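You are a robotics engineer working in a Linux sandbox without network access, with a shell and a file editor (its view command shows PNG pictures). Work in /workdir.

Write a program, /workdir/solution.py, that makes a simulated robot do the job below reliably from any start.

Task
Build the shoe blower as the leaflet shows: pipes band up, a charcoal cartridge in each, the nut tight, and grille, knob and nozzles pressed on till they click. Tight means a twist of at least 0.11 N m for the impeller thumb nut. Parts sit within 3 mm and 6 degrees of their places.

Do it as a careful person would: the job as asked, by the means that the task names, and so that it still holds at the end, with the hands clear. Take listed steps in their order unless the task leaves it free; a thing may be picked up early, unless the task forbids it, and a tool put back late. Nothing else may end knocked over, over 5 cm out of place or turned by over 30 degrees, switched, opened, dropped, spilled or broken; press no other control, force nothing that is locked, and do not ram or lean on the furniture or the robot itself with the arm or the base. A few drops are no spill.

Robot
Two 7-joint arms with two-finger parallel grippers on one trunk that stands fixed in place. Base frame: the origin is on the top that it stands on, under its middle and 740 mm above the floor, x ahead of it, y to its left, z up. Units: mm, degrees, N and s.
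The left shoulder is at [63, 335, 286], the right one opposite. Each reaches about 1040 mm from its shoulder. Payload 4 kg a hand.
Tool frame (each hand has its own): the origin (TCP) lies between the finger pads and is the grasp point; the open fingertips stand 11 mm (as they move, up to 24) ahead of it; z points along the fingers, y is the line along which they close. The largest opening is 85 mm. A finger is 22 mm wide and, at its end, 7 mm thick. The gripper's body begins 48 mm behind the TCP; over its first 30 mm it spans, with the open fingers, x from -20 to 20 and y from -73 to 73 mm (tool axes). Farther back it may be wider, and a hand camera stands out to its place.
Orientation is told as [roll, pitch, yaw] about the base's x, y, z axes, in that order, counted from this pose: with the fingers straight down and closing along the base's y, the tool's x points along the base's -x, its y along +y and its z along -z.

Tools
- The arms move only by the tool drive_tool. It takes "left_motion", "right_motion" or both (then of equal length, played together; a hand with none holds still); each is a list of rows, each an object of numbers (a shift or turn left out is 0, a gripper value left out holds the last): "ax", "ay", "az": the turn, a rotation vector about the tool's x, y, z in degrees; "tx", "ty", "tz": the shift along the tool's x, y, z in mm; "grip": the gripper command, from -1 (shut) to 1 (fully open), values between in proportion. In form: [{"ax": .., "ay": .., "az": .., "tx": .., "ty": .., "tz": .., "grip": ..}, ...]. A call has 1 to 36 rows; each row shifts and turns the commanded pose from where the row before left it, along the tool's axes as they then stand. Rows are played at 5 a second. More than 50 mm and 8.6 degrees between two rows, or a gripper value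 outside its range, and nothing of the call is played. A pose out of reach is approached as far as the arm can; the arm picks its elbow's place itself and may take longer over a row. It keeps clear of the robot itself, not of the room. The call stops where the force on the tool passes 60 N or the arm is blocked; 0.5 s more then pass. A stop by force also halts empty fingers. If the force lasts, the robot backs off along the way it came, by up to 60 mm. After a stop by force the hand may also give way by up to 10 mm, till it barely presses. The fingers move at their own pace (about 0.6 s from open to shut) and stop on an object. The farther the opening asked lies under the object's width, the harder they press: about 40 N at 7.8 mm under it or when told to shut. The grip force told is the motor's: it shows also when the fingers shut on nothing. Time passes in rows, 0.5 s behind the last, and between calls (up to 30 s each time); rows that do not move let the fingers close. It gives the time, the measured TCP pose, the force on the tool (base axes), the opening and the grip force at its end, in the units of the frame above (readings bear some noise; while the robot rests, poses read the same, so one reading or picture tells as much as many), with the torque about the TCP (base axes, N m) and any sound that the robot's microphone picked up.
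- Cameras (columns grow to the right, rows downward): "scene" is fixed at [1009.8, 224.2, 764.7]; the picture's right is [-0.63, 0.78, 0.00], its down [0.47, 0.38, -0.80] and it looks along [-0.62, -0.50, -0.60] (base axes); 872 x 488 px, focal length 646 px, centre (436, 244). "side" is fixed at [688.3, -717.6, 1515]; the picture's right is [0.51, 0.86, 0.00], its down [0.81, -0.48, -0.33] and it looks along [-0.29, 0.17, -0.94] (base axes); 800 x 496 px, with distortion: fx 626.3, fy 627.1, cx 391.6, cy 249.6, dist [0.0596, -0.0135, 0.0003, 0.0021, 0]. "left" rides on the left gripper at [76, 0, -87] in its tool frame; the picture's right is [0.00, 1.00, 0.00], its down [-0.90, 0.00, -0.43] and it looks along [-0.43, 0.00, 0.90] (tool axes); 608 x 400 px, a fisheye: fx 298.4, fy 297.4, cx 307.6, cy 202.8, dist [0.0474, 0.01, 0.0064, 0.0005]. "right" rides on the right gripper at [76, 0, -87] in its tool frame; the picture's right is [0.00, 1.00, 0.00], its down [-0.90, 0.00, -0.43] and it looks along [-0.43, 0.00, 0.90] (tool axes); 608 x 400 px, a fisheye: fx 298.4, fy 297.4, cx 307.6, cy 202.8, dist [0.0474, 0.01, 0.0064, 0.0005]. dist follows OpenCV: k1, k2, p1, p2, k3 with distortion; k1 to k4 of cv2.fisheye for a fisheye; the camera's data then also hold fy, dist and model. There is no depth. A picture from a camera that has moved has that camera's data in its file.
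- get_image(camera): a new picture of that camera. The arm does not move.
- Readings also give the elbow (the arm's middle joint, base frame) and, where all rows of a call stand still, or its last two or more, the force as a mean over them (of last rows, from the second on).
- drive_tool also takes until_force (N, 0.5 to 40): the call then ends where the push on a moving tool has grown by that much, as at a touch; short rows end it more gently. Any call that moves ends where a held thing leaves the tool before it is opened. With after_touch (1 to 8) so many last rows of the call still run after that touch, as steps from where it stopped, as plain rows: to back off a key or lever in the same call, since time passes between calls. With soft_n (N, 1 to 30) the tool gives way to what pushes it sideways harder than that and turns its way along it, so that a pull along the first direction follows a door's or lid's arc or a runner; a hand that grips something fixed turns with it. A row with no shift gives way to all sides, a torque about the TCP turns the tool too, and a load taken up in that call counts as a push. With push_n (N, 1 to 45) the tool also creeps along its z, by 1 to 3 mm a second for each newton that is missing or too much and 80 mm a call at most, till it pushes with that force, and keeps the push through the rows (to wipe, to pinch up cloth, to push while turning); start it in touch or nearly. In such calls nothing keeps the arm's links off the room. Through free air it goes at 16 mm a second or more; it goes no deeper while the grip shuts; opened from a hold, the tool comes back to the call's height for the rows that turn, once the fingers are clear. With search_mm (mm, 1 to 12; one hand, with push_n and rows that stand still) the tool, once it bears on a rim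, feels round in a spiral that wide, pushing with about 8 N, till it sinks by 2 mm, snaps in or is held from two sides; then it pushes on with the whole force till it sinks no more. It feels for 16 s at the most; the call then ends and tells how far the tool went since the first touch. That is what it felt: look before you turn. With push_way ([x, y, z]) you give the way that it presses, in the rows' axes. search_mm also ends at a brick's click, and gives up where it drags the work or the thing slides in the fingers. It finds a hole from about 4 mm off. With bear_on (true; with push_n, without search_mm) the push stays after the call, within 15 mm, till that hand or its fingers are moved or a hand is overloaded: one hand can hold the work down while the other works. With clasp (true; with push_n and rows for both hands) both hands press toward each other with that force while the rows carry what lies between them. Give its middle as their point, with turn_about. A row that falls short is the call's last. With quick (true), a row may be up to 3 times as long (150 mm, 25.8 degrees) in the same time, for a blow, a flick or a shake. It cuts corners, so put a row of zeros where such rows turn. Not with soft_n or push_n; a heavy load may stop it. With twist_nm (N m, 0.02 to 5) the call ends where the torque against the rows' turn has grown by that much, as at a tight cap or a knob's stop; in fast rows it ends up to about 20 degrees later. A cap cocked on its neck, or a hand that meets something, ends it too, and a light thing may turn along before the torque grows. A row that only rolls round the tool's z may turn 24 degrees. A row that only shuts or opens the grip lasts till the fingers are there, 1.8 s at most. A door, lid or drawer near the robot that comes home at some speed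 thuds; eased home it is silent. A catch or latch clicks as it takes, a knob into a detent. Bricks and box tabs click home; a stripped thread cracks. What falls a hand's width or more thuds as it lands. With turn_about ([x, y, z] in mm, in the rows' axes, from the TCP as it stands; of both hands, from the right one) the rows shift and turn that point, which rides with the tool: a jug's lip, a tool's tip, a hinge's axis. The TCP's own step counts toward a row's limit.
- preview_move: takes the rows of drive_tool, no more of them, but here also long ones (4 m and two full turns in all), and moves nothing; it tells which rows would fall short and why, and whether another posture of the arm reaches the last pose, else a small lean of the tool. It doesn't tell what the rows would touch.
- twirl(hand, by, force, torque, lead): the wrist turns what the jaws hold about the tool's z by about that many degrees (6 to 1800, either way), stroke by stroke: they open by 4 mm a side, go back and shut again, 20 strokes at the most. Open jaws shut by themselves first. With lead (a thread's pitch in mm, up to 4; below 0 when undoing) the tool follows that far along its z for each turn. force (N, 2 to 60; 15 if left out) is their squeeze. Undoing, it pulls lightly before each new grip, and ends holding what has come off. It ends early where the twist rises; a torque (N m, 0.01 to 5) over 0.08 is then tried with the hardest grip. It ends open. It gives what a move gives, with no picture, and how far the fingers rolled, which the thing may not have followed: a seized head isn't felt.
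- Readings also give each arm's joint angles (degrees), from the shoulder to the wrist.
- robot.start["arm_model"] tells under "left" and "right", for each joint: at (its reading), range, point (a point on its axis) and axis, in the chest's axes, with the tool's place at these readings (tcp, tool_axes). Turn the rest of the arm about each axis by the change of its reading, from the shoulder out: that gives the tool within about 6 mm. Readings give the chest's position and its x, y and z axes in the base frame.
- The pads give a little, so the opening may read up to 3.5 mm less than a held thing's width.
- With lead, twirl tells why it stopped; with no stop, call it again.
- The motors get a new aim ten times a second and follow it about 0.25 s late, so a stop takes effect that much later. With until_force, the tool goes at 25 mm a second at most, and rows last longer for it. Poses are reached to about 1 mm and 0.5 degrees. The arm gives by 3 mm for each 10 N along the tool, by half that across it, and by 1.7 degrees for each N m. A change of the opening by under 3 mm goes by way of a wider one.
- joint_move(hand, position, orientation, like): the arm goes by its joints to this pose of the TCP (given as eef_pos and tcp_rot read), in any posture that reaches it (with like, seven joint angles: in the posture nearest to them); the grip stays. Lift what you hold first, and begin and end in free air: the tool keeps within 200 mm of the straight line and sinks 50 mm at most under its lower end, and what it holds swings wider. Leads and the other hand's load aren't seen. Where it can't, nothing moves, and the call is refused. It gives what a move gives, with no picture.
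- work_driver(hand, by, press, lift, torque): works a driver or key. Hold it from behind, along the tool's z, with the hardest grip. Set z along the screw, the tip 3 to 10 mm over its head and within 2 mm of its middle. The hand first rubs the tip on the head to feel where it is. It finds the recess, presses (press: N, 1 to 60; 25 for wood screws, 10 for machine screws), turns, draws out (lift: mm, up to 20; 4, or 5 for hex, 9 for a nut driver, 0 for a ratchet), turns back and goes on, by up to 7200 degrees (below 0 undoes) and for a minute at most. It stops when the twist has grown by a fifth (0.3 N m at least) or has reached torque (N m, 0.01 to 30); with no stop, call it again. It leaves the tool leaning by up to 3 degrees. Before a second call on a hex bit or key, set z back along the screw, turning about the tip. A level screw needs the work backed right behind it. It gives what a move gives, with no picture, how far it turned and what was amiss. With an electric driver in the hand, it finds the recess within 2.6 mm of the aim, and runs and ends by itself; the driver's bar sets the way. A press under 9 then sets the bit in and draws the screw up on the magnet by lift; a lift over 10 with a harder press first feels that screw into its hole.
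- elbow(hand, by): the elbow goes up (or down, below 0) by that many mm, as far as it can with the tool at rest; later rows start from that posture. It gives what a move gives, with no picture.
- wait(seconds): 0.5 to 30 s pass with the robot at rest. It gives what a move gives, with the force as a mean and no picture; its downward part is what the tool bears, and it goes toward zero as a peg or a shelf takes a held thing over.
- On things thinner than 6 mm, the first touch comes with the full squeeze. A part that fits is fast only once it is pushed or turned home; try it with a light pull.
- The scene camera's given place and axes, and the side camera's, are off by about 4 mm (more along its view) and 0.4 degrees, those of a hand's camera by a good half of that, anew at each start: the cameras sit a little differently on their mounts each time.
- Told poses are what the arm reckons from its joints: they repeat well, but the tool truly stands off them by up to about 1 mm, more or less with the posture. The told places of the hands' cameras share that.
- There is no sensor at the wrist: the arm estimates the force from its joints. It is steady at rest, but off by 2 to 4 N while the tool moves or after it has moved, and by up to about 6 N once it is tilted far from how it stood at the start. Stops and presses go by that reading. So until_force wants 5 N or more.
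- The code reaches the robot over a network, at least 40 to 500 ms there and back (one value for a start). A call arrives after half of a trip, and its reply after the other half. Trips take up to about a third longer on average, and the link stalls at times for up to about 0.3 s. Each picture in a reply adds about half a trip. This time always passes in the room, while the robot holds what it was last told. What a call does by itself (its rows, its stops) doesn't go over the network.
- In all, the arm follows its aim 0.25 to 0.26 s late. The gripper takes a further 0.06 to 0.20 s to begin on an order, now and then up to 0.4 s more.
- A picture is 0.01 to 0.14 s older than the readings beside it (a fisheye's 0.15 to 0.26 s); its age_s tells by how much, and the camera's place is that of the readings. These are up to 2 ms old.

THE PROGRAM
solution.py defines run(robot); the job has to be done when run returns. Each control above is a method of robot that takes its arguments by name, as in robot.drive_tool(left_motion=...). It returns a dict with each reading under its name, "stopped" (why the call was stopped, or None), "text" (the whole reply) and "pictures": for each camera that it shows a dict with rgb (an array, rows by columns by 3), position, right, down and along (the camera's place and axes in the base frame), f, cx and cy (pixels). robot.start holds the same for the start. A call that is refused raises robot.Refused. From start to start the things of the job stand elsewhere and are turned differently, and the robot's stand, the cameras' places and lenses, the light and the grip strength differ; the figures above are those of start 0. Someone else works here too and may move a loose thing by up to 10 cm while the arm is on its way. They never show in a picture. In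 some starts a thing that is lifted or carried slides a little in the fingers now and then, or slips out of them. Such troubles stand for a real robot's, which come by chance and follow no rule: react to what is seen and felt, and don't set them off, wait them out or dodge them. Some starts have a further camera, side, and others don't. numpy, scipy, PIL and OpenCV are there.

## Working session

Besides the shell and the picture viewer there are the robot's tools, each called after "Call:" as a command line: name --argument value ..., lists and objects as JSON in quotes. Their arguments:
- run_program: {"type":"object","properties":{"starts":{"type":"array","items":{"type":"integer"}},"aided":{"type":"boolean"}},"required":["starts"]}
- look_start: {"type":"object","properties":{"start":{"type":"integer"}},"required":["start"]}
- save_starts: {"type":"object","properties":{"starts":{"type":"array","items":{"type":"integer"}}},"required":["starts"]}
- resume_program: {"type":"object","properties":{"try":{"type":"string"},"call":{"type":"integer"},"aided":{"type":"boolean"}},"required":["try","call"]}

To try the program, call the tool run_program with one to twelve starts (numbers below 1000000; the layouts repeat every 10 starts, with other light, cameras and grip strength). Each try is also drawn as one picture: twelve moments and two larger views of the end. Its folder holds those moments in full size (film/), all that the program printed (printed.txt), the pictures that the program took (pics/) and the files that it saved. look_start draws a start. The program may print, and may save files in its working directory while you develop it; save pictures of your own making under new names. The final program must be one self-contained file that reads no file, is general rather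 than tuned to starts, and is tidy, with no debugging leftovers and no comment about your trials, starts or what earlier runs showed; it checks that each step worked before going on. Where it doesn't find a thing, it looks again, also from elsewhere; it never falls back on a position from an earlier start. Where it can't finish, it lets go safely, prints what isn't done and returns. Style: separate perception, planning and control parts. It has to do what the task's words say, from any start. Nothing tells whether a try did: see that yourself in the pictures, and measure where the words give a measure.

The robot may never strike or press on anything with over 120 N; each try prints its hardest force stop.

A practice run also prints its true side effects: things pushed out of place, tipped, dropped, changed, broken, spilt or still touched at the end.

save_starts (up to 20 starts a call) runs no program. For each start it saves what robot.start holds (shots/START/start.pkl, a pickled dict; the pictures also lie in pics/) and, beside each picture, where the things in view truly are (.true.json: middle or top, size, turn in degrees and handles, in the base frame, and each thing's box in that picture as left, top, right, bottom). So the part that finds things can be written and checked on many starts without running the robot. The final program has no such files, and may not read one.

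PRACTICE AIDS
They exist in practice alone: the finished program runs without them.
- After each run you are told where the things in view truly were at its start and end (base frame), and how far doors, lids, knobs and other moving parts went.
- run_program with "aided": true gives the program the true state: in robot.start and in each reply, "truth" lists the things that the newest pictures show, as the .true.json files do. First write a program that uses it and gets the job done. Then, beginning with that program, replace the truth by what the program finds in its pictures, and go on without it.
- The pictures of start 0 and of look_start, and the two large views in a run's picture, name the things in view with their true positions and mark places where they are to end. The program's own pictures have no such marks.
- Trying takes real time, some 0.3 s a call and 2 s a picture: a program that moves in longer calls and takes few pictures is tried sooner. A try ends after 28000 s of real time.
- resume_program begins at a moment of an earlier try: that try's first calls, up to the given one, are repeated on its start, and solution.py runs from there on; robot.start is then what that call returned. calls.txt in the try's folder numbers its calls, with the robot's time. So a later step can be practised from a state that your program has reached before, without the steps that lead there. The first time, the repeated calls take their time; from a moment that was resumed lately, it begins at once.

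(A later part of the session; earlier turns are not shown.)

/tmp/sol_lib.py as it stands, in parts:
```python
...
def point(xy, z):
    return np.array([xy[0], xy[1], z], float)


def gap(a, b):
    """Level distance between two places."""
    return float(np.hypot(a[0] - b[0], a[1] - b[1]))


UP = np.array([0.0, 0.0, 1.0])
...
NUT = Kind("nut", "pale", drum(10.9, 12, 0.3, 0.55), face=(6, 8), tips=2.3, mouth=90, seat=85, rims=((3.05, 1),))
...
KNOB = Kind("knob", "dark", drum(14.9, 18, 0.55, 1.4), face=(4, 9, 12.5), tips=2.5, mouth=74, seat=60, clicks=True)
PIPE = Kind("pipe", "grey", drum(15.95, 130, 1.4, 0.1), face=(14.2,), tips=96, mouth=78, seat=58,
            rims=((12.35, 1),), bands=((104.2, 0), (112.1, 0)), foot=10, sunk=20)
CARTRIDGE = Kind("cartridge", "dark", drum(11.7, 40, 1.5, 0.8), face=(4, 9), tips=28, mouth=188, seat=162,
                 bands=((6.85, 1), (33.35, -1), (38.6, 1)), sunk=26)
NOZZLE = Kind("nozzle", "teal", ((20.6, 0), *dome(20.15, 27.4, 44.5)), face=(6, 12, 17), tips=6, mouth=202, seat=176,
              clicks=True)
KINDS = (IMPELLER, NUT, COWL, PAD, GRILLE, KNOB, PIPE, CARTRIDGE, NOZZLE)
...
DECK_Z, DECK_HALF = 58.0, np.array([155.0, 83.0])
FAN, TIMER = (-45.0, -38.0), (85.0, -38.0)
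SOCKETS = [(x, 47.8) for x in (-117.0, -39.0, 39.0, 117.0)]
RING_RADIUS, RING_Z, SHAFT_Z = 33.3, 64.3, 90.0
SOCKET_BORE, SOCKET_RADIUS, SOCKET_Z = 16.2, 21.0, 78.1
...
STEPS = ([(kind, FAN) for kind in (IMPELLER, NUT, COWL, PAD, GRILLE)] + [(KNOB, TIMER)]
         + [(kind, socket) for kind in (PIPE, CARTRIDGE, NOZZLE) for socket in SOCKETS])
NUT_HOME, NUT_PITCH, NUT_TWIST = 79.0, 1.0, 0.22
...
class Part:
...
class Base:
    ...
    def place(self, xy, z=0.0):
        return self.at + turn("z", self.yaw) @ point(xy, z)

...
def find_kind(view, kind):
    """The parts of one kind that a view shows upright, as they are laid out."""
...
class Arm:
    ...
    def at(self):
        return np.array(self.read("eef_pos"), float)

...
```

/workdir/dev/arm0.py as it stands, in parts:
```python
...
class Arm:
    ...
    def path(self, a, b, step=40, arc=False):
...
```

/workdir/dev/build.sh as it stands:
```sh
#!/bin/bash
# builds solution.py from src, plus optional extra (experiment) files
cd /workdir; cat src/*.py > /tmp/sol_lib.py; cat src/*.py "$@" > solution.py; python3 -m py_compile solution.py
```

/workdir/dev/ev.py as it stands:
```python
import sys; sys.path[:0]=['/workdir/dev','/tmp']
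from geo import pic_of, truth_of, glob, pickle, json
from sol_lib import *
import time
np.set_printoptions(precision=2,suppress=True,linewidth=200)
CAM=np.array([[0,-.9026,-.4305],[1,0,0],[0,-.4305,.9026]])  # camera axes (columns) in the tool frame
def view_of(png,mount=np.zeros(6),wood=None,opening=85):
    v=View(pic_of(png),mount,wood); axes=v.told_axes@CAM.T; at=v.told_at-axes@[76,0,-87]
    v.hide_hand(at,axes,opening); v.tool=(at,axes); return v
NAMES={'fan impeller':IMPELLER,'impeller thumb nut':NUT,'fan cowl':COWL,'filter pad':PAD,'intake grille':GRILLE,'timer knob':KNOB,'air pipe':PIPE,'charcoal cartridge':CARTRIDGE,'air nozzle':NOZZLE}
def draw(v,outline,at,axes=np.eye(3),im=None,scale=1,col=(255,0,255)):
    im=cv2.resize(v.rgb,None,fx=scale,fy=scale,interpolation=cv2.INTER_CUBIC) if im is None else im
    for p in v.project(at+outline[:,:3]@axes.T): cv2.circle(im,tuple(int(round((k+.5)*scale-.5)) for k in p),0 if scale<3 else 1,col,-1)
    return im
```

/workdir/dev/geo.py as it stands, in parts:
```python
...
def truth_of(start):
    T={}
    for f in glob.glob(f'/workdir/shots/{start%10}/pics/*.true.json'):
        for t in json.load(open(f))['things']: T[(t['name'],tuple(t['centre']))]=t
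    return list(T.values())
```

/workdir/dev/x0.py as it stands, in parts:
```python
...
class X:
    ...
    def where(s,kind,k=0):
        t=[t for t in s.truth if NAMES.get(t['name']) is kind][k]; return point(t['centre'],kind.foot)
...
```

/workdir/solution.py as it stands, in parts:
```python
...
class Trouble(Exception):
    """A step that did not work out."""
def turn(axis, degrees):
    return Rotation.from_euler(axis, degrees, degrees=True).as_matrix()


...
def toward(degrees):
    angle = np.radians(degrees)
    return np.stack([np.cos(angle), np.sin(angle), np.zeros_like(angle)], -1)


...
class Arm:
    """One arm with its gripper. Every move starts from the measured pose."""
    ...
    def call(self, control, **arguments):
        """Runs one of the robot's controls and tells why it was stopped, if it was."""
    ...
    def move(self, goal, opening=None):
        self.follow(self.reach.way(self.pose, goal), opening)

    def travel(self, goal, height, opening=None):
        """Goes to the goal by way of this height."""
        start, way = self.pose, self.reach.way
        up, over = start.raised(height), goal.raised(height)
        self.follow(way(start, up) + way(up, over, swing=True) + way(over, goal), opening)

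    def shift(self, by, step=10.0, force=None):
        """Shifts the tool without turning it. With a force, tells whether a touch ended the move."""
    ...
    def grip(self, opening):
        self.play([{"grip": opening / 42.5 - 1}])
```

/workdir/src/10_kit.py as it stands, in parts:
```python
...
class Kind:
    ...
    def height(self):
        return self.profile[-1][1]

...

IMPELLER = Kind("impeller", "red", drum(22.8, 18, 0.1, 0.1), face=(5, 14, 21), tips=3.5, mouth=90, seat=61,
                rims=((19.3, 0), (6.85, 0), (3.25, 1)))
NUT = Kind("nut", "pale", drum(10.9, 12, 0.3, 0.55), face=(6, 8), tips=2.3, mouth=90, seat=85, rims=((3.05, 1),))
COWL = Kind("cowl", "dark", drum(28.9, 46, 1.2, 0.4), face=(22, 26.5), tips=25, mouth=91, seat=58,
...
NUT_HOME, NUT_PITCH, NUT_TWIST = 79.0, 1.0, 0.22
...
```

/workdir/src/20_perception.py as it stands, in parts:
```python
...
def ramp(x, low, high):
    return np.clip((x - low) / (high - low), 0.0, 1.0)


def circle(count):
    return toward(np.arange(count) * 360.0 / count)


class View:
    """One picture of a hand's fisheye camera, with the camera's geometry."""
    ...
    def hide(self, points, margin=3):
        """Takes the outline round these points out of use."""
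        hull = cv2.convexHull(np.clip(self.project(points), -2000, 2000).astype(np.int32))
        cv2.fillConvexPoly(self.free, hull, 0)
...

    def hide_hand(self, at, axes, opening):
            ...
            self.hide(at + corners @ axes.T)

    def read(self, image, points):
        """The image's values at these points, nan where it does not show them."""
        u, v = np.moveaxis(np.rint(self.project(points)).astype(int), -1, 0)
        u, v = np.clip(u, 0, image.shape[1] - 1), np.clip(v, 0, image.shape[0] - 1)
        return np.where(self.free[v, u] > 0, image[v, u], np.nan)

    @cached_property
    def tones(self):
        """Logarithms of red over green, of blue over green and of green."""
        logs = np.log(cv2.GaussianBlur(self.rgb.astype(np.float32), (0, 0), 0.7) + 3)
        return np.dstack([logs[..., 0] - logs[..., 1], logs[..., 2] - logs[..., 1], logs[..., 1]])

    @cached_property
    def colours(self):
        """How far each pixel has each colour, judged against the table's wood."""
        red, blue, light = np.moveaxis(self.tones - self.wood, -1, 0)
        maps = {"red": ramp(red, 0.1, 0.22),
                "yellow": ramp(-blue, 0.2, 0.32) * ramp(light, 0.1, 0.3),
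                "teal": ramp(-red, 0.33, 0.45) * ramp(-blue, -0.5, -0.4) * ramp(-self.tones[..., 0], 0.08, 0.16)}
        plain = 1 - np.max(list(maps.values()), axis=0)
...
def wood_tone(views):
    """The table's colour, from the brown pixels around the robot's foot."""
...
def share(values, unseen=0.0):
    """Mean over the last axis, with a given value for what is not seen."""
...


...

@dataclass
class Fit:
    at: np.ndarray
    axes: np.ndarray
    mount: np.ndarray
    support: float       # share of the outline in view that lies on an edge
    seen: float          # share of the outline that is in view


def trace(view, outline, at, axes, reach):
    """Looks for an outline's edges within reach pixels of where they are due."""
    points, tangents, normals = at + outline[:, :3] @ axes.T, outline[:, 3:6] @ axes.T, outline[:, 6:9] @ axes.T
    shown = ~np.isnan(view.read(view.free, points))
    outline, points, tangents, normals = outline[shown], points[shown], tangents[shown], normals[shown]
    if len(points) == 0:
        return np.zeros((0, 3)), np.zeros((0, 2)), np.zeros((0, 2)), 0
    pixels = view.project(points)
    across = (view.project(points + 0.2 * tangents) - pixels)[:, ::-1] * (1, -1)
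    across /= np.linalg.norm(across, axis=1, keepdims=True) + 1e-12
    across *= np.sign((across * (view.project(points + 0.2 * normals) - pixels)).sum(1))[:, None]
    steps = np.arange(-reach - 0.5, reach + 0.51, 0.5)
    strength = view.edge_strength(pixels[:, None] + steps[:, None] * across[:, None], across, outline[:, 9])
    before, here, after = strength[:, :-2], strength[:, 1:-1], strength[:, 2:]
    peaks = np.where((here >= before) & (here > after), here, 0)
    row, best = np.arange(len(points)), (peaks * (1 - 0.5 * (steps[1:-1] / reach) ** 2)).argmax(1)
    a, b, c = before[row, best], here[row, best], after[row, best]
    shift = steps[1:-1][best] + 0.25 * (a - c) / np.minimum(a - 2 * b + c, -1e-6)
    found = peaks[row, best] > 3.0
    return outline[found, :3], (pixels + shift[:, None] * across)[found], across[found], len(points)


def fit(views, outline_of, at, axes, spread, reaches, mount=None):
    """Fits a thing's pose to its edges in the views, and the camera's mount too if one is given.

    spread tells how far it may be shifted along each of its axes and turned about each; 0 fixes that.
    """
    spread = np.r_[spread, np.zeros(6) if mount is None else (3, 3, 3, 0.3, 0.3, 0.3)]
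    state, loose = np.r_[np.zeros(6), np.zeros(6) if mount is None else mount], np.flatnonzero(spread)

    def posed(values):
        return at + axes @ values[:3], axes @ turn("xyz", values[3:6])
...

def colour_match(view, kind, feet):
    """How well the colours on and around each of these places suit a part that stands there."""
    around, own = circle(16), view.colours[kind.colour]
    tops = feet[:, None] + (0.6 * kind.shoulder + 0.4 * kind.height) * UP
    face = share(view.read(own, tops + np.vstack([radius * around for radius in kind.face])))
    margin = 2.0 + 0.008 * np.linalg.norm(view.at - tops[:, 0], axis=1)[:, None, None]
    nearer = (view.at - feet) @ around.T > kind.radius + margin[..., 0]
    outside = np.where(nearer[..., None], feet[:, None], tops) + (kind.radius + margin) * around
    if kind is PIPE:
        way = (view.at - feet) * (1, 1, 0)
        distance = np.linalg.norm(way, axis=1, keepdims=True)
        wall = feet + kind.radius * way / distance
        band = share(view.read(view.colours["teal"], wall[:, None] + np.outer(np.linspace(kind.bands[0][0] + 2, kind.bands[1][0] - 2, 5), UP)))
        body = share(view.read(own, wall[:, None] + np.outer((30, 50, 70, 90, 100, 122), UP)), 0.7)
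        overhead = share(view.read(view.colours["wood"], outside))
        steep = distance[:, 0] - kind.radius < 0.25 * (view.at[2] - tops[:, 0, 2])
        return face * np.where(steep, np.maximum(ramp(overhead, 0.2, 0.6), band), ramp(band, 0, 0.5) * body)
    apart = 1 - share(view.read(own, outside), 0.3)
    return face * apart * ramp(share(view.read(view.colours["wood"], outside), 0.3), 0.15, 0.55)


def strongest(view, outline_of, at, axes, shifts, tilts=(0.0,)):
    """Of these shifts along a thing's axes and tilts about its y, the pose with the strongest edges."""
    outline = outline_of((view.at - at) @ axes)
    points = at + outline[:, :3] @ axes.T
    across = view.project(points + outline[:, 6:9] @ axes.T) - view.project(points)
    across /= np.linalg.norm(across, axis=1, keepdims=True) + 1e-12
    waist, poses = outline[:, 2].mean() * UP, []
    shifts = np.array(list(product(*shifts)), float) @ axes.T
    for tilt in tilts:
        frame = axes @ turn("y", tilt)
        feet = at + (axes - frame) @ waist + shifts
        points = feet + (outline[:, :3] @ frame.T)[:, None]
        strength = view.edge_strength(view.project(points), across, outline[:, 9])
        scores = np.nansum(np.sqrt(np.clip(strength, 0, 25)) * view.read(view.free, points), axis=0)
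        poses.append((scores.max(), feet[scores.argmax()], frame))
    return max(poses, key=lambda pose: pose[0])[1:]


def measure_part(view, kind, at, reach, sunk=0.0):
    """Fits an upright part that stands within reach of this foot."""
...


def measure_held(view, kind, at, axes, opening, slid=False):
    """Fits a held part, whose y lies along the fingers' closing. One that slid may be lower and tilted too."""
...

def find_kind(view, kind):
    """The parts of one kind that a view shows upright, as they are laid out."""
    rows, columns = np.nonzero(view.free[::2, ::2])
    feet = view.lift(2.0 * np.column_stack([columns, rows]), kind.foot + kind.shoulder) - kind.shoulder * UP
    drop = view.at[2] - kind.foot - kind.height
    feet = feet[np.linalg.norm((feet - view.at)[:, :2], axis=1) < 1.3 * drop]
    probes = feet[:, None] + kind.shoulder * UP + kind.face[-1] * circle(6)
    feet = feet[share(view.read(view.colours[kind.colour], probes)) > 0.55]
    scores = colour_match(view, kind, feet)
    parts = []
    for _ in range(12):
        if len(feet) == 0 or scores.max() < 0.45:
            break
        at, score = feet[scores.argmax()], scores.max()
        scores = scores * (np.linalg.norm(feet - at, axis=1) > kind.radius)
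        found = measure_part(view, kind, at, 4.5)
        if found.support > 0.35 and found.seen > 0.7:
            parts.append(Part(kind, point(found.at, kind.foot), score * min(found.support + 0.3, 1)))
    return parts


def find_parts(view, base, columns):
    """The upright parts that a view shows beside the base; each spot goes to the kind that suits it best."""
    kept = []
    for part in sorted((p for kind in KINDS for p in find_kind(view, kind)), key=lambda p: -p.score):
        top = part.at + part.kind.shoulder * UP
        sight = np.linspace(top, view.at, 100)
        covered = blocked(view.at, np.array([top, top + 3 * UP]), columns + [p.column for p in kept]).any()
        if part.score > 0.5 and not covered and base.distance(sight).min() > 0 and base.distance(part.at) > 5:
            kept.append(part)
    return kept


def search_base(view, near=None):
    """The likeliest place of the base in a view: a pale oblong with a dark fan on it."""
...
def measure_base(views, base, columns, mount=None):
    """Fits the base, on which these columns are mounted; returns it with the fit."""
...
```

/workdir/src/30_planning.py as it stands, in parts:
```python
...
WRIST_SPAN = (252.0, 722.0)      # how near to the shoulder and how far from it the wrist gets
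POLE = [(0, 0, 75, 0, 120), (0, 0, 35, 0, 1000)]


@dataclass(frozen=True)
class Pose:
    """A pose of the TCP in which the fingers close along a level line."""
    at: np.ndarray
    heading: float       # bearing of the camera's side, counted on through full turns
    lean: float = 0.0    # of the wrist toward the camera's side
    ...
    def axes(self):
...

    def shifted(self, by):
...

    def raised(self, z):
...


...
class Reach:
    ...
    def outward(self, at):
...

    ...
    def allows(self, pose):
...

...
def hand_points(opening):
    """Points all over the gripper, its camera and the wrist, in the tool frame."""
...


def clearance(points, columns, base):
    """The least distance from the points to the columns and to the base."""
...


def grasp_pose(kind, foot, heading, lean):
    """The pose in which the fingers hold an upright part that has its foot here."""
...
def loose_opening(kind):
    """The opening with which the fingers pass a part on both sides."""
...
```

```bash
cd /workdir && python3 - <<'E'
import re
p='src/20_perception.py'; s=open(p).read()
old=s[s.index('def colour_match'):s.index('def strongest')]
new='''def top_face(kind, feet):
    """Points all over the tops of parts that stand at these places."""
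    return (feet[:, None] + (0.6 * kind.shoulder + 0.4 * kind.height) * UP
            + np.vstack([radius * circle(16) for radius in kind.face]))


def colour_match(view, kind, feet):
    """How well the colours on and around each of these places suit a part that stands there."""
    around, own, tops = circle(16), view.colours[kind.colour], top_face(kind, feet)
    face, tops = share(view.read(own, tops)), tops.mean(1, keepdims=True)
    margin = 2.0 + 0.008 * np.linalg.norm(view.at - tops, axis=2, keepdims=True)
    nearer = (view.at - feet) @ around.T > kind.radius + margin[..., 0]
    outside = np.where(nearer[..., None], feet[:, None], tops) + (kind.radius + margin) * around
    on_wood = share(view.read(view.colours["wood"], outside), 0.3)
    way = (view.at - feet) * (1, 1, 0)
    distance = np.linalg.norm(way, axis=1)
    overhead = distance - kind.radius < 0.25 * (view.at[2] - tops[:, 0, 2])

    def wall(image, heights):
        return view.read(image, (feet + kind.radius * way / distance[:, None])[:, None] + np.outer(heights, UP))

    if kind is PIPE:
        band = share(wall(view.colours["teal"], np.linspace(106, 110, 5)))
        body = share(wall(own, (30, 50, 70, 90, 100, 122)), 0.7)
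        return face * np.where(overhead, np.maximum(ramp(on_wood, 0.2, 0.6), band), ramp(band, 0, 0.5) * body)
    if kind is CARTRIDGE:
        light = np.nan_to_num(wall(view.tones[..., 2], (34.5, 36, 37.5, 22)))
        face = face * np.where(overhead, 0.8, ramp(light[:, :3].max(1) - light[:, 3], 0.3, 0.6))
    return face * (1 - share(view.read(own, outside), 0.3)) * ramp(on_wood, 0.15, 0.55)


'''
s=s.replace(old,new)
s=s.replace('''    support: float       # share of the outline in view that lies on an edge
    seen: float          # share of the outline that is in view
''','''    support: float       # share of the outline in view that lies on an edge
    seen: float          # share of the outline that is in view
''')
s+='''

@dataclass
class Bench:
    """What is known of the things on the table."""
    base: Base = None
    loose: list = field(default_factory=list)
    pegs: list = field(default_factory=list)      # columns of the rack's bare pegs
    done: list = field(default_factory=list)      # the steps that are done

    @property
    def mounted(self):
        """Columns of the mounted parts, in the base's own frame."""
        return [Part(kind, point(spot, NUT_HOME if kind is NUT else kind.seat)).column for kind, spot in self.done]

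    @property
    def fixtures(self):
        """Columns of all that stands on the base."""
        own = self.mounted + [(*xy, SOCKET_RADIUS, DECK_Z, SOCKET_Z) for xy in SOCKETS]
        own += [(*FAN, RING_RADIUS, DECK_Z, RING_Z), (*FAN, 3, DECK_Z, SHAFT_Z), (*TIMER, 3, DECK_Z, KNOB.mouth)]
        return [(*self.base.place((x, y))[:2], *rest) for x, y, *rest in own]

    @property
    def columns(self):
        return self.fixtures + self.pegs + [part.column for part in self.loose]

    @property
    def tallest(self):
        return max([PIPE.foot + PIPE.height] + [top for *_, top in self.mounted])

    def lacks(self, kind):
        """How many more parts of this kind the remaining steps need than are known."""
        needed = sum(step[0] is kind and step not in self.done for step in STEPS)
        return needed - sum(part.kind is kind for part in self.loose)

    def note(self, view):
        """Brings the loose parts up to date with a view, and returns those that it shows."""
        self.loose = [part for part in self.loose
                      if share(view.read(view.colours["wood"], top_face(part.kind, part.at[None])))[0] < 0.6]
        seen = find_parts(view, self.base, self.fixtures)
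        for new in seen:
            for old in self.loose:
                if gap(old.at, new.at) < 0.8 * (old.kind.radius + new.kind.radius):
                    if old.kind is new.kind:
                        old.score, new.score = 0, min(old.score + new.score, 2)
                    else:
                        old.score, new.score = old.score - new.score, new.score - old.score
            self.loose = [part for part in self.loose + [new] if part.score > 0]
        return seen
'''
open(p,'w').write(s)
E
bash dev/build.sh; cat > dev/t_bench.py <<'E'
import sys; sys.path.insert(0,'/workdir/dev')
from ev import *
for st in [0,11,2,13,4,15,6,17,8,19]:
    F=sorted(glob.glob(f'/workdir/runs/005_start{st}/pics/*right.png'))[1:]
    V=[view_of(f) for f in F[:8]]; w=wood_tone(V[2:3]); T=truth_of(st)
    print(st,'wood',w-wood_tone(V[1:4]),end=' ')
    for v in V: v.wood=w
    b=Bench(); b.base,f=measure_base([V[2]],search_base(V[2]),[])
    for n,i in enumerate((2,1,6,7,3,4,5)):
        b.note(V[i]); print(sum(max(b.lacks(k),0) for k in KINDS),end=' ')
    out=[]
    for p in b.loose:
        m=[t for t in T if NAMES.get(t['name']) is p.kind and gap(t['centre'],p.at)<12]
        out.append(f"{p.kind.name[:3]}{p.score:.1f}" if m or p.kind is NOZZLE else f"FALSE-{p.kind.name[:3]}({p.at[0]:.0f},{p.at[1]:.0f}){p.score:.1f}")
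    print(*sorted(out))
E
python3 dev/t_bench.py
```

```text
0 wood [ 0.01 -0.01 -0.02] 8 6 6 1 0 0 1 car2.0 car2.0 car2.0 car2.0 cow2.0 fil2.0 imp2.0 kno2.0 noz0.2 noz1.4 noz1.9 noz2.0 noz2.0 nut1.0 pip1.5 pip1.9 pip2.0 pip2.0
11 wood [ 0.   -0.    0.02] 6 5 5 0 0 0 0 car2.0 car2.0 car2.0 car2.0 cow2.0 fil2.0 gri2.0 imp2.0 kno2.0 noz2.0 noz2.0 noz2.0 noz2.0 nut2.0 pip1.0 pip1.4 pip2.0 pip2.0
2 wood [ 0.   -0.   -0.02] 6 5 5 2 0 0 0 car2.0 car2.0 car2.0 car2.0 cow1.8 fil2.0 gri1.2 imp2.0 kno1.3 noz2.0 noz2.0 noz2.0 noz2.0 nut2.0 pip0.1 pip0.4 pip0.8 pip2.0
13 wood [ 0.   -0.   -0.01] 7 5 6 1 0 0 0 car2.0 car2.0 car2.0 car2.0 cow1.7 fil2.0 gri0.7 imp2.0 kno1.3 noz1.9 noz2.0 noz2.0 noz2.0 nut2.0 pip1.6 pip1.9 pip2.0 pip2.0
4 wood [ 0.   -0.01  0.01] 7 5 5 0 0 0 1 car2.0 car2.0 car2.0 car2.0 cow2.0 fil2.0 imp2.0 kno2.0 noz0.3 noz1.9 noz2.0 noz2.0 noz2.0 nut2.0 pip0.4 pip0.5 pip1.7 pip2.0
15 wood [ 0.   -0.01  0.02] 7 5 4 1 0 0 0 FALSE-pip(11,-693)0.7 car2.0 car2.0 car2.0 car2.0 cow2.0 fil2.0 gri0.3 imp2.0 kno1.9 noz1.9 noz2.0 noz2.0 noz2.0 nut2.0 pip0.4 pip2.0 pip2.0 pip2.0
6 wood [ 0.01 -0.01  0.02] 5 4 4 0 0 0 0 car2.0 car2.0 car2.0 car2.0 cow2.0 fil2.0 gri0.7 imp2.0 kno1.4 noz2.0 noz2.0 noz2.0 noz2.0 nut2.0 pip2.0 pip2.0 pip2.0 pip2.0
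17 wood [-0.    0.    0.11] 13 12 10 2 1 1 1 FALSE-kno(82,-46)0.0 car1.4 car1.8 car1.9 car2.0 cow2.0 fil2.0 gri1.1 imp2.0 kno1.3 noz1.0 noz1.8 noz1.9 noz2.0 nut2.0 pip1.4 pip2.0 pip2.0
8 wood [ 0.01 -0.01 -0.  ] 6 4 4 0 0 0 0 car1.7 car2.0 car2.0 car2.0 cow1.7 fil2.0 gri1.9 imp2.0 kno1.3 noz1.7 noz2.0 noz2.0 noz2.0 nut2.0 pip1.9 pip2.0 pip2.0 pip2.0
19 wood [-0.   -0.    0.03] 5 5 4 1 0 0 0 car2.0 car2.0 car2.0 car2.0 cow2.0 fil2.0 gri0.2 imp2.0 kno0.9 noz2.0 noz2.0 noz2.0 noz2.0 nut2.0 pip0.8 pip1.0 pip1.6 pip2.0
```

```bash
cd /workdir && cat > /tmp/t.py <<'E'
import sys; sys.path.insert(0,'/workdir/dev')
from ev import *
for st in [0,11,2,13,4,15,6,17,8,19]:
    F=sorted(glob.glob(f'/workdir/runs/005_start{st}/pics/*right.png'))[1:]
    V=[view_of(f) for f in F]; w=wood_tone(V[1:4]); T=truth_of(st)
    g=[t for t in T if t['name']=='intake grille'][0]; tr=[];fa=[];pp=[]
    tb=[t for t in T if t['name']=='blower base'][0]; base=Base(point(tb['centre'],0),tb['yaw'])
    for i,v in enumerate(V):
        v.wood=w
        grain=np.abs(cv2.Laplacian(v.tones[...,2].copy(),cv2.CV_32F))
        for p in find_kind(v,NOZZLE):
            if p.score<0.5: continue
            x=np.nanmedian(v.read(grain,top_face(NOZZLE,p.at[None])))
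            (fa if gap(p.at,g['centre'])<40 else tr).append(round(float(x),3))
        if i<8:
          for p in find_parts(v,base,[]):
            m=[t for t in T if t['name']=='air pipe' and gap(t['centre'],p.at)<30]
            if m: pp.append(f"{i}:{p.kind.name[:3]}{p.score:.1f}/{gap(m[0]['centre'],p.at):.0f}")
    print(st,'T',sorted(tr)[-5:],'F',sorted(fa),*pp)
E
python3 /tmp/t.py
```

```text
0 T [0.015, 0.021, 0.021, 0.023, 0.023] F [0.06, 0.099, 0.122, 0.134, 0.151, 0.155, 0.156] 3:pip1.0/5 3:pip1.0/5 3:pip1.0/6 3:pip0.9/5 4:kno0.5/4 7:pip1.0/5 7:pip1.0/5 7:pip1.0/5 7:pip1.0/4
11 T [0.016, 0.016, 0.017, 0.017, 0.02] F [0.098, 0.108] 1:kno0.8/14 2:kno0.5/8 3:pip1.0/3 3:pip1.0/3 3:pip0.9/4 3:pip0.7/3 6:pip0.9/4 7:pip1.0/3 7:pip1.0/3 7:pip1.0/3 7:pip1.0/3
2 T [0.012, 0.012, 0.016, 0.023, 0.023] F [0.147, 0.176, 0.19, 0.203, 0.25] 2:kno0.6/9 3:pip1.0/3 3:pip1.0/2 3:pip1.0/1 3:kno0.6/5 6:kno0.7/8 6:kno0.6/8 6:kno0.6/11 6:kno0.6/11 7:pip1.0/6 7:pip1.0/4 7:pip1.0/3 7:pip1.0/5
13 T [0.016, 0.016, 0.017, 0.017, 0.022] F [0.141, 0.157, 0.187, 0.201, 0.212] 3:pip1.0/3 3:pip1.0/2 3:pip0.9/2 3:pip0.6/2 7:pip1.0/4 7:pip1.0/3 7:pip1.0/3 7:pip1.0/3
4 T [0.013, 0.013, 0.013, 0.014, 0.017] F [0.112, 0.162, 0.172, 0.187, 0.192] 3:pip1.0/2 3:pip1.0/3 3:kno0.6/2 3:kno0.5/3 7:pip1.0/2 7:pip1.0/1 7:pip1.0/1 7:pip0.7/1
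15 T [0.021, 0.021, 0.022, 0.033, 0.034] F [0.077, 0.105, 0.107, 0.143] 3:pip1.0/2 3:pip1.0/2 3:pip1.0/1 3:kno0.6/5 7:pip1.0/3 7:pip1.0/2 7:pip1.0/2 7:pip1.0/1
6 T [0.017, 0.017, 0.02, 0.021, 0.023] F [0.048, 0.133, 0.134, 0.143, 0.171] 3:pip1.0/1 3:pip1.0/2 3:pip1.0/2 3:pip1.0/3 7:pip1.0/1 7:pip1.0/1 7:pip1.0/2 7:pip1.0/2
17 T [0.011, 0.012, 0.014, 0.015, 0.025] F [0.094, 0.105, 0.115, 0.119, 0.127, 0.131, 0.148, 0.157, 0.165] 3:pip1.0/4 3:pip1.0/3 3:pip1.0/4 3:kno0.7/6 4:kno0.5/8 7:pip1.0/2 7:pip1.0/2 7:pip0.9/2 7:pip0.7/3
8 T [0.017, 0.017, 0.018, 0.02, 0.02] F [0.094, 0.101, 0.112, 0.13, 0.135, 0.171] 3:pip1.0/3 3:pip1.0/2 3:pip1.0/2 3:pip0.9/2 7:pip1.0/4 7:pip1.0/3 7:pip1.0/3 7:pip1.0/3
19 T [0.015, 0.018, 0.018, 0.019, 0.051] F [0.07, 0.075, 0.111, 0.116, 0.13, 0.133, 0.141, 0.156, 0.164] 2:kno0.5/9 3:pip1.0/4 3:pip1.0/3 3:pip0.6/4 6:kno0.5/12 7:pip1.0/4 7:pip1.0/3 7:pip1.0/3 7:pip1.0/2
```

```bash
cd /workdir && python3 - <<'E'
p='src/20_perception.py'; s=open(p).read()
s=s.replace('''    around, own, tops = circle(16), view.colours[kind.colour], top_face(kind, feet)
    face, tops = share(view.read(own, tops)), tops.mean(1, keepdims=True)
''','''    around, own, faces = circle(16), view.colours[kind.colour], top_face(kind, feet)
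    face, tops = share(view.read(own, faces)), faces.mean(1, keepdims=True)
''')
s=s.replace('''    return face * (1 - share(view.read(own, outside), 0.3))''','''    if kind is NOZZLE:
        face = face * (1 - ramp(np.median(np.nan_to_num(view.read(view.grain, faces)), axis=1), 0.045, 0.09))
    return face * (1 - share(view.read(own, outside), 0.3))''')
s=s.replace('''    @cached_property
    def slopes(self):''','''    @cached_property
    def grain(self):
        return np.abs(cv2.Laplacian(self.tones[..., 2].copy(), cv2.CV_32F))

    @cached_property
    def slopes(self):''')
s=s.replace("parts.append(Part(kind, point(found.at, kind.foot), score * min(found.support + 0.3, 1)))","parts.append(Part(kind, point(found.at, kind.foot), 2 * score * min(found.support + 0.3, 1) - 1))")
s=s.replace("if part.score > 0.5 and not covered","if part.score > 0 and not covered")
open(p,'w').write(s)
E
bash dev/build.sh; python3 dev/t_bench.py
```

```text
0 wood [ 0.01 -0.01 -0.02] 8 6 6 1 0 0 0 car2.0 car2.0 car2.0 car2.0 cow1.3 fil2.0 gri1.7 imp2.0 kno1.9 noz0.9 noz1.8 noz2.0 noz2.0 nut1.0 pip1.7 pip2.0 pip2.0 pip2.0
11 wood [ 0.   -0.    0.02] 6 5 4 0 0 0 0 car2.0 car2.0 car2.0 car2.0 cow2.0 fil2.0 gri2.0 imp2.0 kno2.0 noz2.0 noz2.0 noz2.0 noz2.0 nut2.0 pip1.0 pip1.9 pip2.0 pip2.0
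2 wood [ 0.   -0.   -0.02] 6 5 5 0 0 0 0 car2.0 car2.0 car2.0 car2.0 cow1.5 fil2.0 gri2.0 imp2.0 kno1.6 noz2.0 noz2.0 noz2.0 noz2.0 nut2.0 pip0.8 pip1.2 pip1.6 pip2.0
13 wood [ 0.   -0.   -0.01] 7 5 5 1 0 0 0 car2.0 car2.0 car2.0 car2.0 cow1.4 fil2.0 gri2.0 imp2.0 kno1.5 noz1.7 noz2.0 noz2.0 noz2.0 nut2.0 pip1.3 pip1.8 pip2.0 pip2.0
4 wood [ 0.   -0.01  0.01] 7 5 5 0 0 0 0 car2.0 car2.0 car2.0 car2.0 cow2.0 fil2.0 gri2.0 imp2.0 kno2.0 noz1.8 noz2.0 noz2.0 noz2.0 nut2.0 pip0.9 pip0.9 pip1.5 pip2.0
15 wood [ 0.   -0.01  0.02] 7 5 4 1 0 0 0 FALSE-pip(11,-693)0.4 car1.3 car1.8 car2.0 car2.0 cow1.3 fil2.0 gri2.0 imp2.0 kno1.8 noz1.9 noz2.0 noz2.0 noz2.0 nut2.0 pip0.8 pip2.0 pip2.0 pip2.0
6 wood [ 0.01 -0.01  0.02] 5 4 4 0 0 0 0 car2.0 car2.0 car2.0 car2.0 cow2.0 fil2.0 gri2.0 imp2.0 kno1.8 noz1.9 noz2.0 noz2.0 noz2.0 nut2.0 pip2.0 pip2.0 pip2.0 pip2.0
17 wood [-0.    0.    0.11] 13 12 10 2 1 1 1 FALSE-kno(82,-46)0.0 car0.8 car1.6 car1.8 car2.0 cow1.3 fil2.0 gri2.0 imp2.0 kno1.6 noz1.0 noz1.6 noz1.7 noz2.0 nut2.0 pip1.8 pip2.0 pip2.0
8 wood [ 0.01 -0.01 -0.  ] 6 4 4 0 0 0 0 car1.5 car1.8 car2.0 car2.0 cow1.4 fil2.0 gri2.0 imp2.0 kno1.5 noz1.3 noz2.0 noz2.0 noz2.0 nut2.0 pip1.9 pip2.0 pip2.0 pip2.0
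19 wood [-0.   -0.    0.03] 5 4 4 0 0 0 0 car2.0 car2.0 car2.0 car2.0 cow1.9 fil2.0 gri1.8 imp2.0 kno1.8 noz2.0 noz2.0 noz2.0 noz2.0 nut2.0 pip1.0 pip1.2 pip1.5 pip2.0
```

```bash
cd /workdir && python3 - <<'E'
p='src/10_kit.py'; s=open(p).read()
s=s.replace("face=(5, 14, 21), tips=3.5","face=(5, 14, 21), tips=5").replace("face=(6, 8), tips=2.3","face=(6, 8), tips=3")
open(p,'w').write(s)
p='src/20_perception.py'; s=open(p).read()
s=s.replace('''def find_kind(view, kind):''','''class Hold:
    """A part in the fingers, followed from picture to picture."""

    def __init__(self, part, view, heading, opening):
        self.kind, self.origin, self.opening = part.kind, part.at, opening
        self._keep(view, measure_held(view, part.kind, part.at, turn("z", heading), opening))

    def _keep(self, view, found):
        self.foot, self.axes, self.support = found.at, found.axes, found.support
        self.in_view = (found.at - view.at) @ view.axes, view.axes.T @ found.axes

    @property
    def tilt(self):
        """How far its top leans toward the camera's side."""
        return -np.degrees(np.arcsin(self.axes[2, 0]))

    def track(self, view):
        """Finds the part in a new view, and then takes it out of that view."""
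        self.foot, self.axes = view.at + view.axes @ self.in_view[0], view.axes @ self.in_view[1]
        firm = measure_held(view, self.kind, self.foot, self.axes, self.opening)
        if np.linalg.norm(firm.at - self.foot) > 0.4 or firm.support < 0.75 * self.support:
            slid = measure_held(view, self.kind, self.foot, self.axes, self.opening, slid=True)
            self._keep(view, slid if slid.support > firm.support + 0.05 else firm)
        rim = self.kind.radius * circle(24)
        view.hide(self.foot + np.vstack([rim, rim + self.kind.height * UP]) @ self.axes.T)


def find_kind(view, kind):''')
open(p,'w').write(s)
p='src/30_planning.py'; s=open(p).read()
s+='''

def travel_height(bench, kind=None):
    """The height of the TCP at which the hand, with a part of this kind in it, clears everything."""
    return bench.tallest + 50 + (kind.tips if kind else 0)


def best_pose(reach, bench, kind, foot, lean):
    """The best pose with this lean to hold a part that has its foot here, after its merit."""
    others = [column for column in bench.columns if gap(column, foot) > 5] + POLE
    points, rated = hand_points(loose_opening(kind)), [(-np.inf, None)]
    for roll in range(-150, 151, 10):
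        pose = grasp_pose(kind, foot, reach.outward(foot) + roll, lean)
        if reach.allows(pose) and reach.allows(pose.raised(travel_height(bench, kind))):
            room = clearance(pose.at + points @ pose.axes.T, others, bench.base)
            rated.append((min(room, 12) + 3 * min(room - 4, 0) - abs(roll) / 40 - abs(lean) / 8, pose))
    return max(rated, key=lambda entry: entry[0])


def plan_grasp(reach, bench, parts, spot):
    """Chooses one of these parts, and a grasp with whose lean it can also be brought to its spot on the base."""
    kind, rated = parts[0].kind, []
    for lean in LEANS:
        placing, _ = best_pose(reach, bench, kind, bench.base.place(spot, kind.seat), lean)
        for part in parts:
            picking, pose = best_pose(reach, bench, kind, part.at, lean)
            rated.append((picking + placing + 5 * min(part.score, 1), part, pose))
    merit, part, pose = max(rated, key=lambda entry: entry[0])
    if merit == -np.inf:
        raise Trouble(f"the {kind.name} or its place is out of reach")
    return part, pose


def carrying_pose(hold, now, foot, heading):
    """The pose that stands the held part upright with its foot here, given the pose of its last picture."""
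    pose = Pose(foot, heading, now.lean - hold.tilt)
    return pose.shifted(pose.axes @ now.axes.T @ (now.at - hold.foot))
'''
s=s.replace('''POLE = [(0, 0, 75, 0, 120), (0, 0, 35, 0, 1000)]
''','''POLE = [(0, 0, 75, 0, 120), (0, 0, 35, 0, 1000)]
LEANS = (0, 8, -8, 16, -16, 24, -24)
OPEN = 85.0

# Where the hand looks at the table from: distance and bearing from the shoulder, and height.
LOOKOUTS = [(400, 0, 330), (400, -55, 330), (400, 50, 330), (260, 50, 330), (550, 25, 300), (550, -25, 300),
            (260, -45, 330), (420, 72, 330), (560, 55, 300), (560, -60, 300), (640, 0, 270)]
''')
open(p,'w').write(s)
E
cat > src/50_job.py <<'E'


# ------------------------------------------------------------------ The job

TOUCH = 9.0                      # the push that counts as a touch
NUDGES = [np.zeros(3), np.zeros(3), *(0.8 * circle(4)), *(1.5 * circle(6))]


class BaseMoved(Trouble):
    """The base is no longer where it was."""


class Builder:
    """Carries out the leaflet's steps with the right arm and its camera."""

    def __init__(self, robot):
        self.robot, self.arm, self.bench = robot, Arm(robot, "right"), Bench()
        self.reach, self.mount, self.wood, self.hold = self.arm.reach, np.zeros(6), None, None

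    # Looking

    def look(self):
        view = View(self.robot.get_image(camera="right")["pictures"]["right"], self.mount, self.wood)
        view.hide_hand(self.arm.at, self.arm.axes, self.arm.read("opening"))
        if self.wood is None:
            self.wood = view.wood = wood_tone([view])
        if self.hold:
            self.hold.track(view)
        return view

    def look_from(self, pose):
        if self.hold:
            self.arm.travel(pose, travel_height(self.bench, self.hold.kind))
        else:
            self.arm.travel(pose, travel_height(self.bench), OPEN)
        return self.look()

    def lookouts(self):
        return [self.reach.pose(*place) for place in LOOKOUTS]

    def find_base(self):
        for pose in self.lookouts():
            view = self.look_from(pose)
            base, found = measure_base([view], search_base(view), self.bench.mounted)
            if found.support > 0.6 and found.seen > 0.6:
                self.bench.base = base
                return
        raise Trouble("the base was not found")

    def check_base(self, view):
        base, found = measure_base([view], self.bench.base, self.bench.mounted)
        if found.support < 0.65:
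            raise BaseMoved
        self.bench.base = base

    def calibrate(self):
        """Finds how the camera sits on its mount, from views of the base from four sides."""
        middle = self.bench.base.at
        views = [self.look_from(Pose(point(middle, 190), self.reach.outward(middle) + roll))
                 for roll in (-135, -45, 45, 135)]
        self.bench.base, found = measure_base(views, self.bench.base, [], self.mount)
        self.mount, self.wood = found.mount, wood_tone(views)

    def survey(self, kinds):
        """Looks around until enough parts of these kinds are known."""
        for pose in self.lookouts():
            if all(self.bench.lacks(kind) <= 0 for kind in kinds):
                return
            self.bench.note(self.look_from(pose))

    # Picking up

    def approach(self, kind, spot):
        """Brings the open fingers just over a part of this kind; returns the part and the grasp."""
        top = kind.foot + kind.height
        for _ in range(8):
            if not any(part.kind is kind for part in self.bench.loose):
                self.survey([kind])
            parts = [part for part in self.bench.loose if part.kind is kind]
            if not parts:
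                break
            part, first = plan_grasp(self.reach, self.bench, parts, spot)
            seen = self.bench.note(self.look_from(first.raised(top + 80)))
            same = [other for other in seen if other.kind is kind and gap(other.at, part.at) < 15]
            if not same:
                self.bench.loose = [other for other in self.bench.loose if other is not part]
                continue
            part, grasp = plan_grasp(self.reach, self.bench, same, spot)
            turned = np.abs(grasp.axes - first.axes).max() > 0.05
            self.arm.travel(grasp.raised(top + 36), travel_height(self.bench) * turned, loose_opening(kind))
            found = measure_part(self.look(), kind, part.at, 4.5)
            if found.support > 0.45:
                grasp, part.at = grasp.shifted(point(found.at - part.at, 0)), point(found.at, kind.foot)
                return part, grasp
        raise Trouble(f"no {kind.name} was found")

    def fetch(self, kind, spot):
        part, grasp = self.approach(kind, spot)
        self.arm.shift(point(grasp.at - self.arm.at, 0))
        if self.arm.shift((grasp.at[2] - self.arm.at[2]) * UP, step=5, force=TOUCH):
            raise Trouble(f"the fingers met something beside the {kind.name}")
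        width = 2 * kind.radius - kind.squash
        self.arm.grip(width if kind.squash else 0)
        if abs(self.arm.read("opening") - width) > 4:
            raise Trouble(f"the fingers missed the {kind.name}")
        self.hold = Hold(part, self.look(), self.arm.pose.heading, self.arm.read("opening"))
        self.bench.loose = [other for other in self.bench.loose if gap(other.at, part.at) > kind.radius]
        if kind is PIPE:
            self.bench.pegs.append((*part.at[:2], 11, 0, 55))
        self.arm.shift(55 * UP, step=10)
        self.look()

    # Putting in place

    def hover(self, spot):
        """Brings the held part over its spot; returns how far the mouth there stands off the spot."""
        hold, kind = self.hold, self.hold.kind
        _, pose = best_pose(self.reach, self.bench, kind, self.bench.base.place(spot, kind.seat),
                            self.arm.pose.lean - hold.tilt)
        foot = self.bench.base.place(spot, kind.mouth + 55) - 15 * toward(pose.heading)
        view = self.look_from(carrying_pose(hold, self.arm.pose, foot, pose.heading))
        self.check_base(view)
        mate = {CARTRIDGE: PIPE, NOZZLE: CARTRIDGE}.get(kind)
        if mate is None:
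            return np.zeros(3)
        due = self.bench.base.place(spot, mate.seat)
        found = measure_part(view, mate, due, 3, mate.height - 14)
        return point(found.at - due, 0)

    def line_up(self, spot, offset):
        """Stands the held part upright just over the mouth of its mate."""
        hold = self.hold
        for _ in range(6):
            goal = self.bench.base.place(spot, hold.kind.mouth + 6) + offset
            if abs(hold.tilt) > 1.0:
                self.arm.move(carrying_pose(hold, self.arm.pose, goal, self.arm.pose.heading))
            elif gap(goal, hold.foot) > 0.25 or abs(goal[2] - hold.foot[2]) > 2:
                self.arm.shift(goal - hold.foot, step=15)
            else:
                return
            self.check_base(self.look())

    def lower(self, force):
        """Lowers the held part until it pushes with this force; returns how far it still is from home."""
        kind = self.hold.kind
        self.arm.shift((kind.seat - (0.5 if kind.squash else 10) - self.hold.foot[2]) * UP, step=2, force=force)
        self.look()
        return self.hold.foot[2] - kind.seat

    def insert(self, spot):
        kind, offset = self.hold.kind, self.hover(spot)
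        for nudge in NUDGES:
            self.line_up(spot, offset + nudge)
            self.arm.sounds.clear()
            left = self.lower(TOUCH)
            if left < (6 if kind.clicks else 2):
                break
            self.arm.shift((kind.mouth + 6 - self.hold.foot[2]) * UP)
            self.check_base(self.look())
        else:
            raise Trouble(f"the {kind.name} does not go in")
        for force in (15, 22, 30):
            if kind.clicks and "snap" not in self.arm.sounds:
                self.lower(force)
        self.release()
        view = self.look()
        self.bench.done.append((kind, spot))
        self.check_base(view)
        measure_part(view, kind, self.bench.base.place(spot, kind.seat) + offset, 3, kind.sunk)

    def release(self):
        kind, self.hold = self.hold.kind, None
        self.arm.grip(loose_opening(kind))
        self.arm.shift((kind.height - kind.tips + 25) * UP, step=20)

    def tighten(self):
        """Turns the nut, which rests on the shaft, down until it is tight."""
        foot = self.bench.base.place(FAN, NUT.seat)
        grasp = grasp_pose(NUT, foot, self.arm.pose.heading, 0)
        self.arm.move(grasp)
        for _ in range(4):
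            stopped = self.arm.call(self.robot.twirl, hand="right", by=1800, force=15, torque=NUT_TWIST, lead=NUT_PITCH)
            if stopped and "torque asked" in stopped:
                break
        self.arm.shift(35 * UP)
        measure_part(self.look(), NUT, self.bench.base.place(FAN, NUT_HOME), 3)

    def build(self):
        idle = Arm(self.robot, "left")
        idle.travel(idle.reach.pose(330, 25, 400, -90), 400)
        self.arm.reading = idle.reading
        self.find_base()
        self.calibrate()
        self.survey(KINDS)
        for kind, spot in STEPS:
            self.fetch(kind, spot)
            self.insert(spot)
            if kind is NUT:
                self.tighten()
        self.arm.travel(self.lookouts()[0], travel_height(self.bench), OPEN)


def run(robot):
    Builder(robot).build()
E
cat > dev/spy.py <<'E'


# ---- development logging
import pickle as _pk, time as _tm, traceback as _tb, os as _os
np.set_printoptions(precision=2, suppress=True, linewidth=220)
_LOG = open('log.txt', 'w'); _S = dict(n=0, truth=[], b=None, quiet=0, t0=_tm.time())
def _log(*a): print(*a, file=_LOG, flush=True)
def _wrap(owner, name, after=None, before=None):
    g = globals()
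    f = g[name] if owner is None else getattr(owner, name)
    def w(*a, **k):
        if before: before(*a, **k)
        r = f(*a, **k)
        if after: after(r, *a, **k)
        return r
    if owner is None: g[name] = w
    else: setattr(owner, name, w)
def _nm(x):
    if isinstance(x, Kind): return x.name
    if isinstance(x, Part): return f'{x.kind.name}@{x.at[:2].round(0)}'
    if isinstance(x, Pose): return f'pose{x.at.round(0)}h{x.heading:.0f}l{x.lean:.0f}'
    if isinstance(x, View): return 'view'
    if isinstance(x, (list, tuple)) and x and isinstance(x[0], (Kind, Part, Pose)): return '[' + ','.join(map(_nm, x)) + ']'
    return str(x)
_call = Arm.call
def _acall(self, control, **k):
    try: return _call(self, control, **k)
    finally:
        r = self.reading; rows = k.get(f'{self.side}_motion'); p = self.pose
        what = (f'{len(rows)}rows' if rows else '') + ''.join(f' {a}={v}' for a, v in k.items() if 'motion' not in a and a != 'hand')
        extra = {a: v for a, v in r.items() if not a.startswith(('left', 'right', 'chest', 'stopped')) and a not in ('text', 'pictures', 'truth', 'clock', 'arm_model')}
        st = (r['stopped'] or '').split(';')[0].replace('(right hand)', '').replace('the force on the tool changed by as much as was asked', 'FORCE')
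        _log(f"    t{r['clock']:.0f} {what} -> {self.at} h{p.heading:.0f} l{p.lean:.1f} F{self.read('ft_force')} op{self.read('opening')}/{self.read('grasp_force')}", st, extra or '')
        if 'short' in r['text'] or 'reach' in r['text']: _log('    TEXT', [l for l in r['text'].split('\n') if 'short' in l or 'reach' in l])
Arm.call = _acall
class _Robot:
    def __init__(s, r): s.r = r
    def __getattr__(s, n): return getattr(s.r, n)
    def get_image(s, **k):
        r = s.r.get_image(**k); _S['n'] += 1; _S['truth'] = r.get('truth', []); b = _S['b']
        h = b.hold
        _pk.dump(dict(pic=r['pictures']['right'], at=b.arm.at, axes=b.arm.axes, op=b.arm.read('opening'), truth=_S['truth'], mount=b.mount, wood=b.wood,
                      base=b.bench.base and (b.bench.base.at, b.bench.base.yaw), mounted=b.bench.mounted,
                      hold=h and (h.kind.name, h.in_view, h.opening, h.support)), open(f"v{_S['n']:03d}.pkl", 'wb'))
        _log(f"  pic {_S['n']}")
        return r
def _fit(f): return f'{f.at} s{f.support:.2f} v{f.seen:.2f}'
def _true(at, r=25):
    ts = [t for t in _S['truth'] if gap(t['centre'], at) < r and t['name'] != 'blower base']
    return ' '.join(f"<{t['name'].split()[-1]} {t['centre'][:2]} z{t['foot_top_z'][0]} t{t['tilt']}>" for t in ts)
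def _q(d):
    def f(*a, **k): _S['quiet'] += d
    return f
_wrap(None, 'find_kind', before=_q(1), after=_q(-1))
_wrap(None, 'measure_part', lambda r, v, kind, at, *a: _S['quiet'] or _log('      part', kind.name, _fit(r), 'off', r.at - at, _true(at)))
_wrap(None, 'measure_held', lambda r, v, kind, at, axes, op, slid=False: _log('      held', 'SLID' if slid else '', _fit(r), 'off', (r.at - at) @ axes, f'tilt {-np.degrees(np.arcsin(r.axes[2, 0])):.1f}', _true(at)))
_wrap(None, 'measure_base', lambda r, vs, b, c, m=None: _log('      base', _fit(r[1]), f'yaw {r[0].yaw:.2f} off', r[0].at[:2] - b.at[:2], r[1].mount if m is not None else ''))
_wrap(Bench, 'note', lambda r, s, v: _log('      note', *[f'{p.kind.name[:3]}({p.at[0]:.0f},{p.at[1]:.0f}){p.score:.1f}' for p in r], '| lacks', [k.name[:3] + str(s.lacks(k)) for k in KINDS if s.lacks(k)]))
_wrap(None, 'plan_grasp', lambda r, reach, *a: _log('      plan', _nm(r[0]), _nm(r[1]), f'roll {r[1].heading - reach.outward(r[1].at):.0f}'))
for _n, _f in list(vars(Builder).items()):
    if callable(_f) and _n not in ('look', 'look_from', 'lookouts', 'check_base', '__init__'):
        _wrap(Builder, _n, before=lambda s, *a, _n=_n, **k: _log(_n.upper(), *map(_nm, a)))
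_wrap(Builder, '__init__', before=lambda s, r: _S.update(b=s))
_ti = Trouble.__init__
Trouble.__init__ = lambda s, *a: (_log('!! TROUBLE', type(s).__name__, *a), _ti(s, *a))[1]
_run = run
def run(robot):
    try: _run(_Robot(robot))
    except Exception: _log(_tb.format_exc()); print(_tb.format_exc()[-400:])
    _log('END real', round(_tm.time() - _S['t0']), 'cpu', round(_tm.process_time()), 'pics', _S['n'])
E
bash dev/build.sh dev/spy.py; wc solution.py
```

```text
 1115  6422 52825 solution.py
```

Call:
run_program --starts '[7]' --aided true

```text
start 7: the program ran to its end; ended at 675 s after 350 calls; force stops 0; side effects: none; picture: runs/012_start7/film.png
truly, at the start (base frame, mm): blower base middle [443.0, -175.0, 45.0], turned 132.0 degrees; fan impeller middle [680.0, -240.0, 9.0], turned 120.0 degrees; fan cowl middle [599.0, -315.0, 23.0], turned 126.0 degrees; filter pad middle [523.0, -409.0, 7.0], turned 128.0 degrees; air pipe middle [242.0, -166.0, 75.0], turned 143.0 degrees; charcoal cartridge middle [318.0, -28.0, 20.0], turned 150.0 degrees; air pipe middle [190.0, -127.0, 75.0], turned 143.0 degrees; charcoal cartridge middle [326.0, 49.0, 20.0], turned 110.0 degrees; air pipe middle [139.0, -88.0, 75.0], turned 143.0 degrees; charcoal cartridge middle [276.0, 140.0, 20.0], turned 114.0 degrees; air pipe middle [87.0, -49.0, 75.0], turned 143.0 degrees; charcoal cartridge middle [131.0, 107.0, 20.0], turned 111.0 degrees; impeller thumb nut middle [697.0, -314.0, 6.0], turned 112.0 degrees; intake grille middle [413.0, -368.0, 7.0], turned 119.0 degrees; timer knob middle [447.0, -447.0, 9.0], turned 150.0 degrees; air nozzle middle [249.0, -59.0, 22.0], turned 122.0 degrees
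truly, at the end (base frame, mm): blower base middle [443.0, -175.0, 45.0], turned 132.0 degrees; fan impeller middle [502.0, -181.0, 70.0], turned 128.0 degrees; fan cowl middle [502.0, -182.0, 81.0], turned 175.0 degrees; filter pad middle [503.0, -181.0, 106.0], turned 154.0 degrees; air pipe middle [435.0, -236.0, 123.0], turned 145.0 degrees; charcoal cartridge middle [318.0, -28.0, 20.0], turned 150.0 degrees; air pipe middle [382.0, -178.0, 123.0], turned 90.0 degrees; charcoal cartridge middle [486.0, -293.0, 182.0], turned 61.0 degrees; air pipe middle [487.0, -293.0, 123.0], turned 47.0 degrees; charcoal cartridge middle [273.0, 142.0, 20.0], turned 112.0 degrees; air pipe middle [329.0, -121.0, 123.0], turned 159.0 degrees; charcoal cartridge middle [435.0, -235.0, 182.0], turned 45.0 degrees; impeller thumb nut middle [502.0, -182.0, 85.0], turned 107.0 degrees; intake grille middle [502.0, -182.0, 111.0], turned 124.0 degrees; timer knob middle [414.0, -86.0, 69.0], turned -158.0 degrees; air nozzle middle [249.0, -59.0, 22.0], turned 122.0 degrees
**{f"{self.side}_motion": rows}, **options)
           ~~~~~~~~~^^^^^^^^^^^^^^^^^^^^^^^^^^^^^^^^^^^^^^^^^^^^^^^^^^^^^^^^^^^^^^^^^^^
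  File "solution.py", line 1072, in _acall
    try: return _call(self, control, **k)
                ~~~~~^^^^^^^^^^^^^^^^^^^^
  File "solution.py", line 802, in call
    raise Dropped("it slipped out of the fingers")
<run_path>.Dropped: it slipped out of the fingers
```

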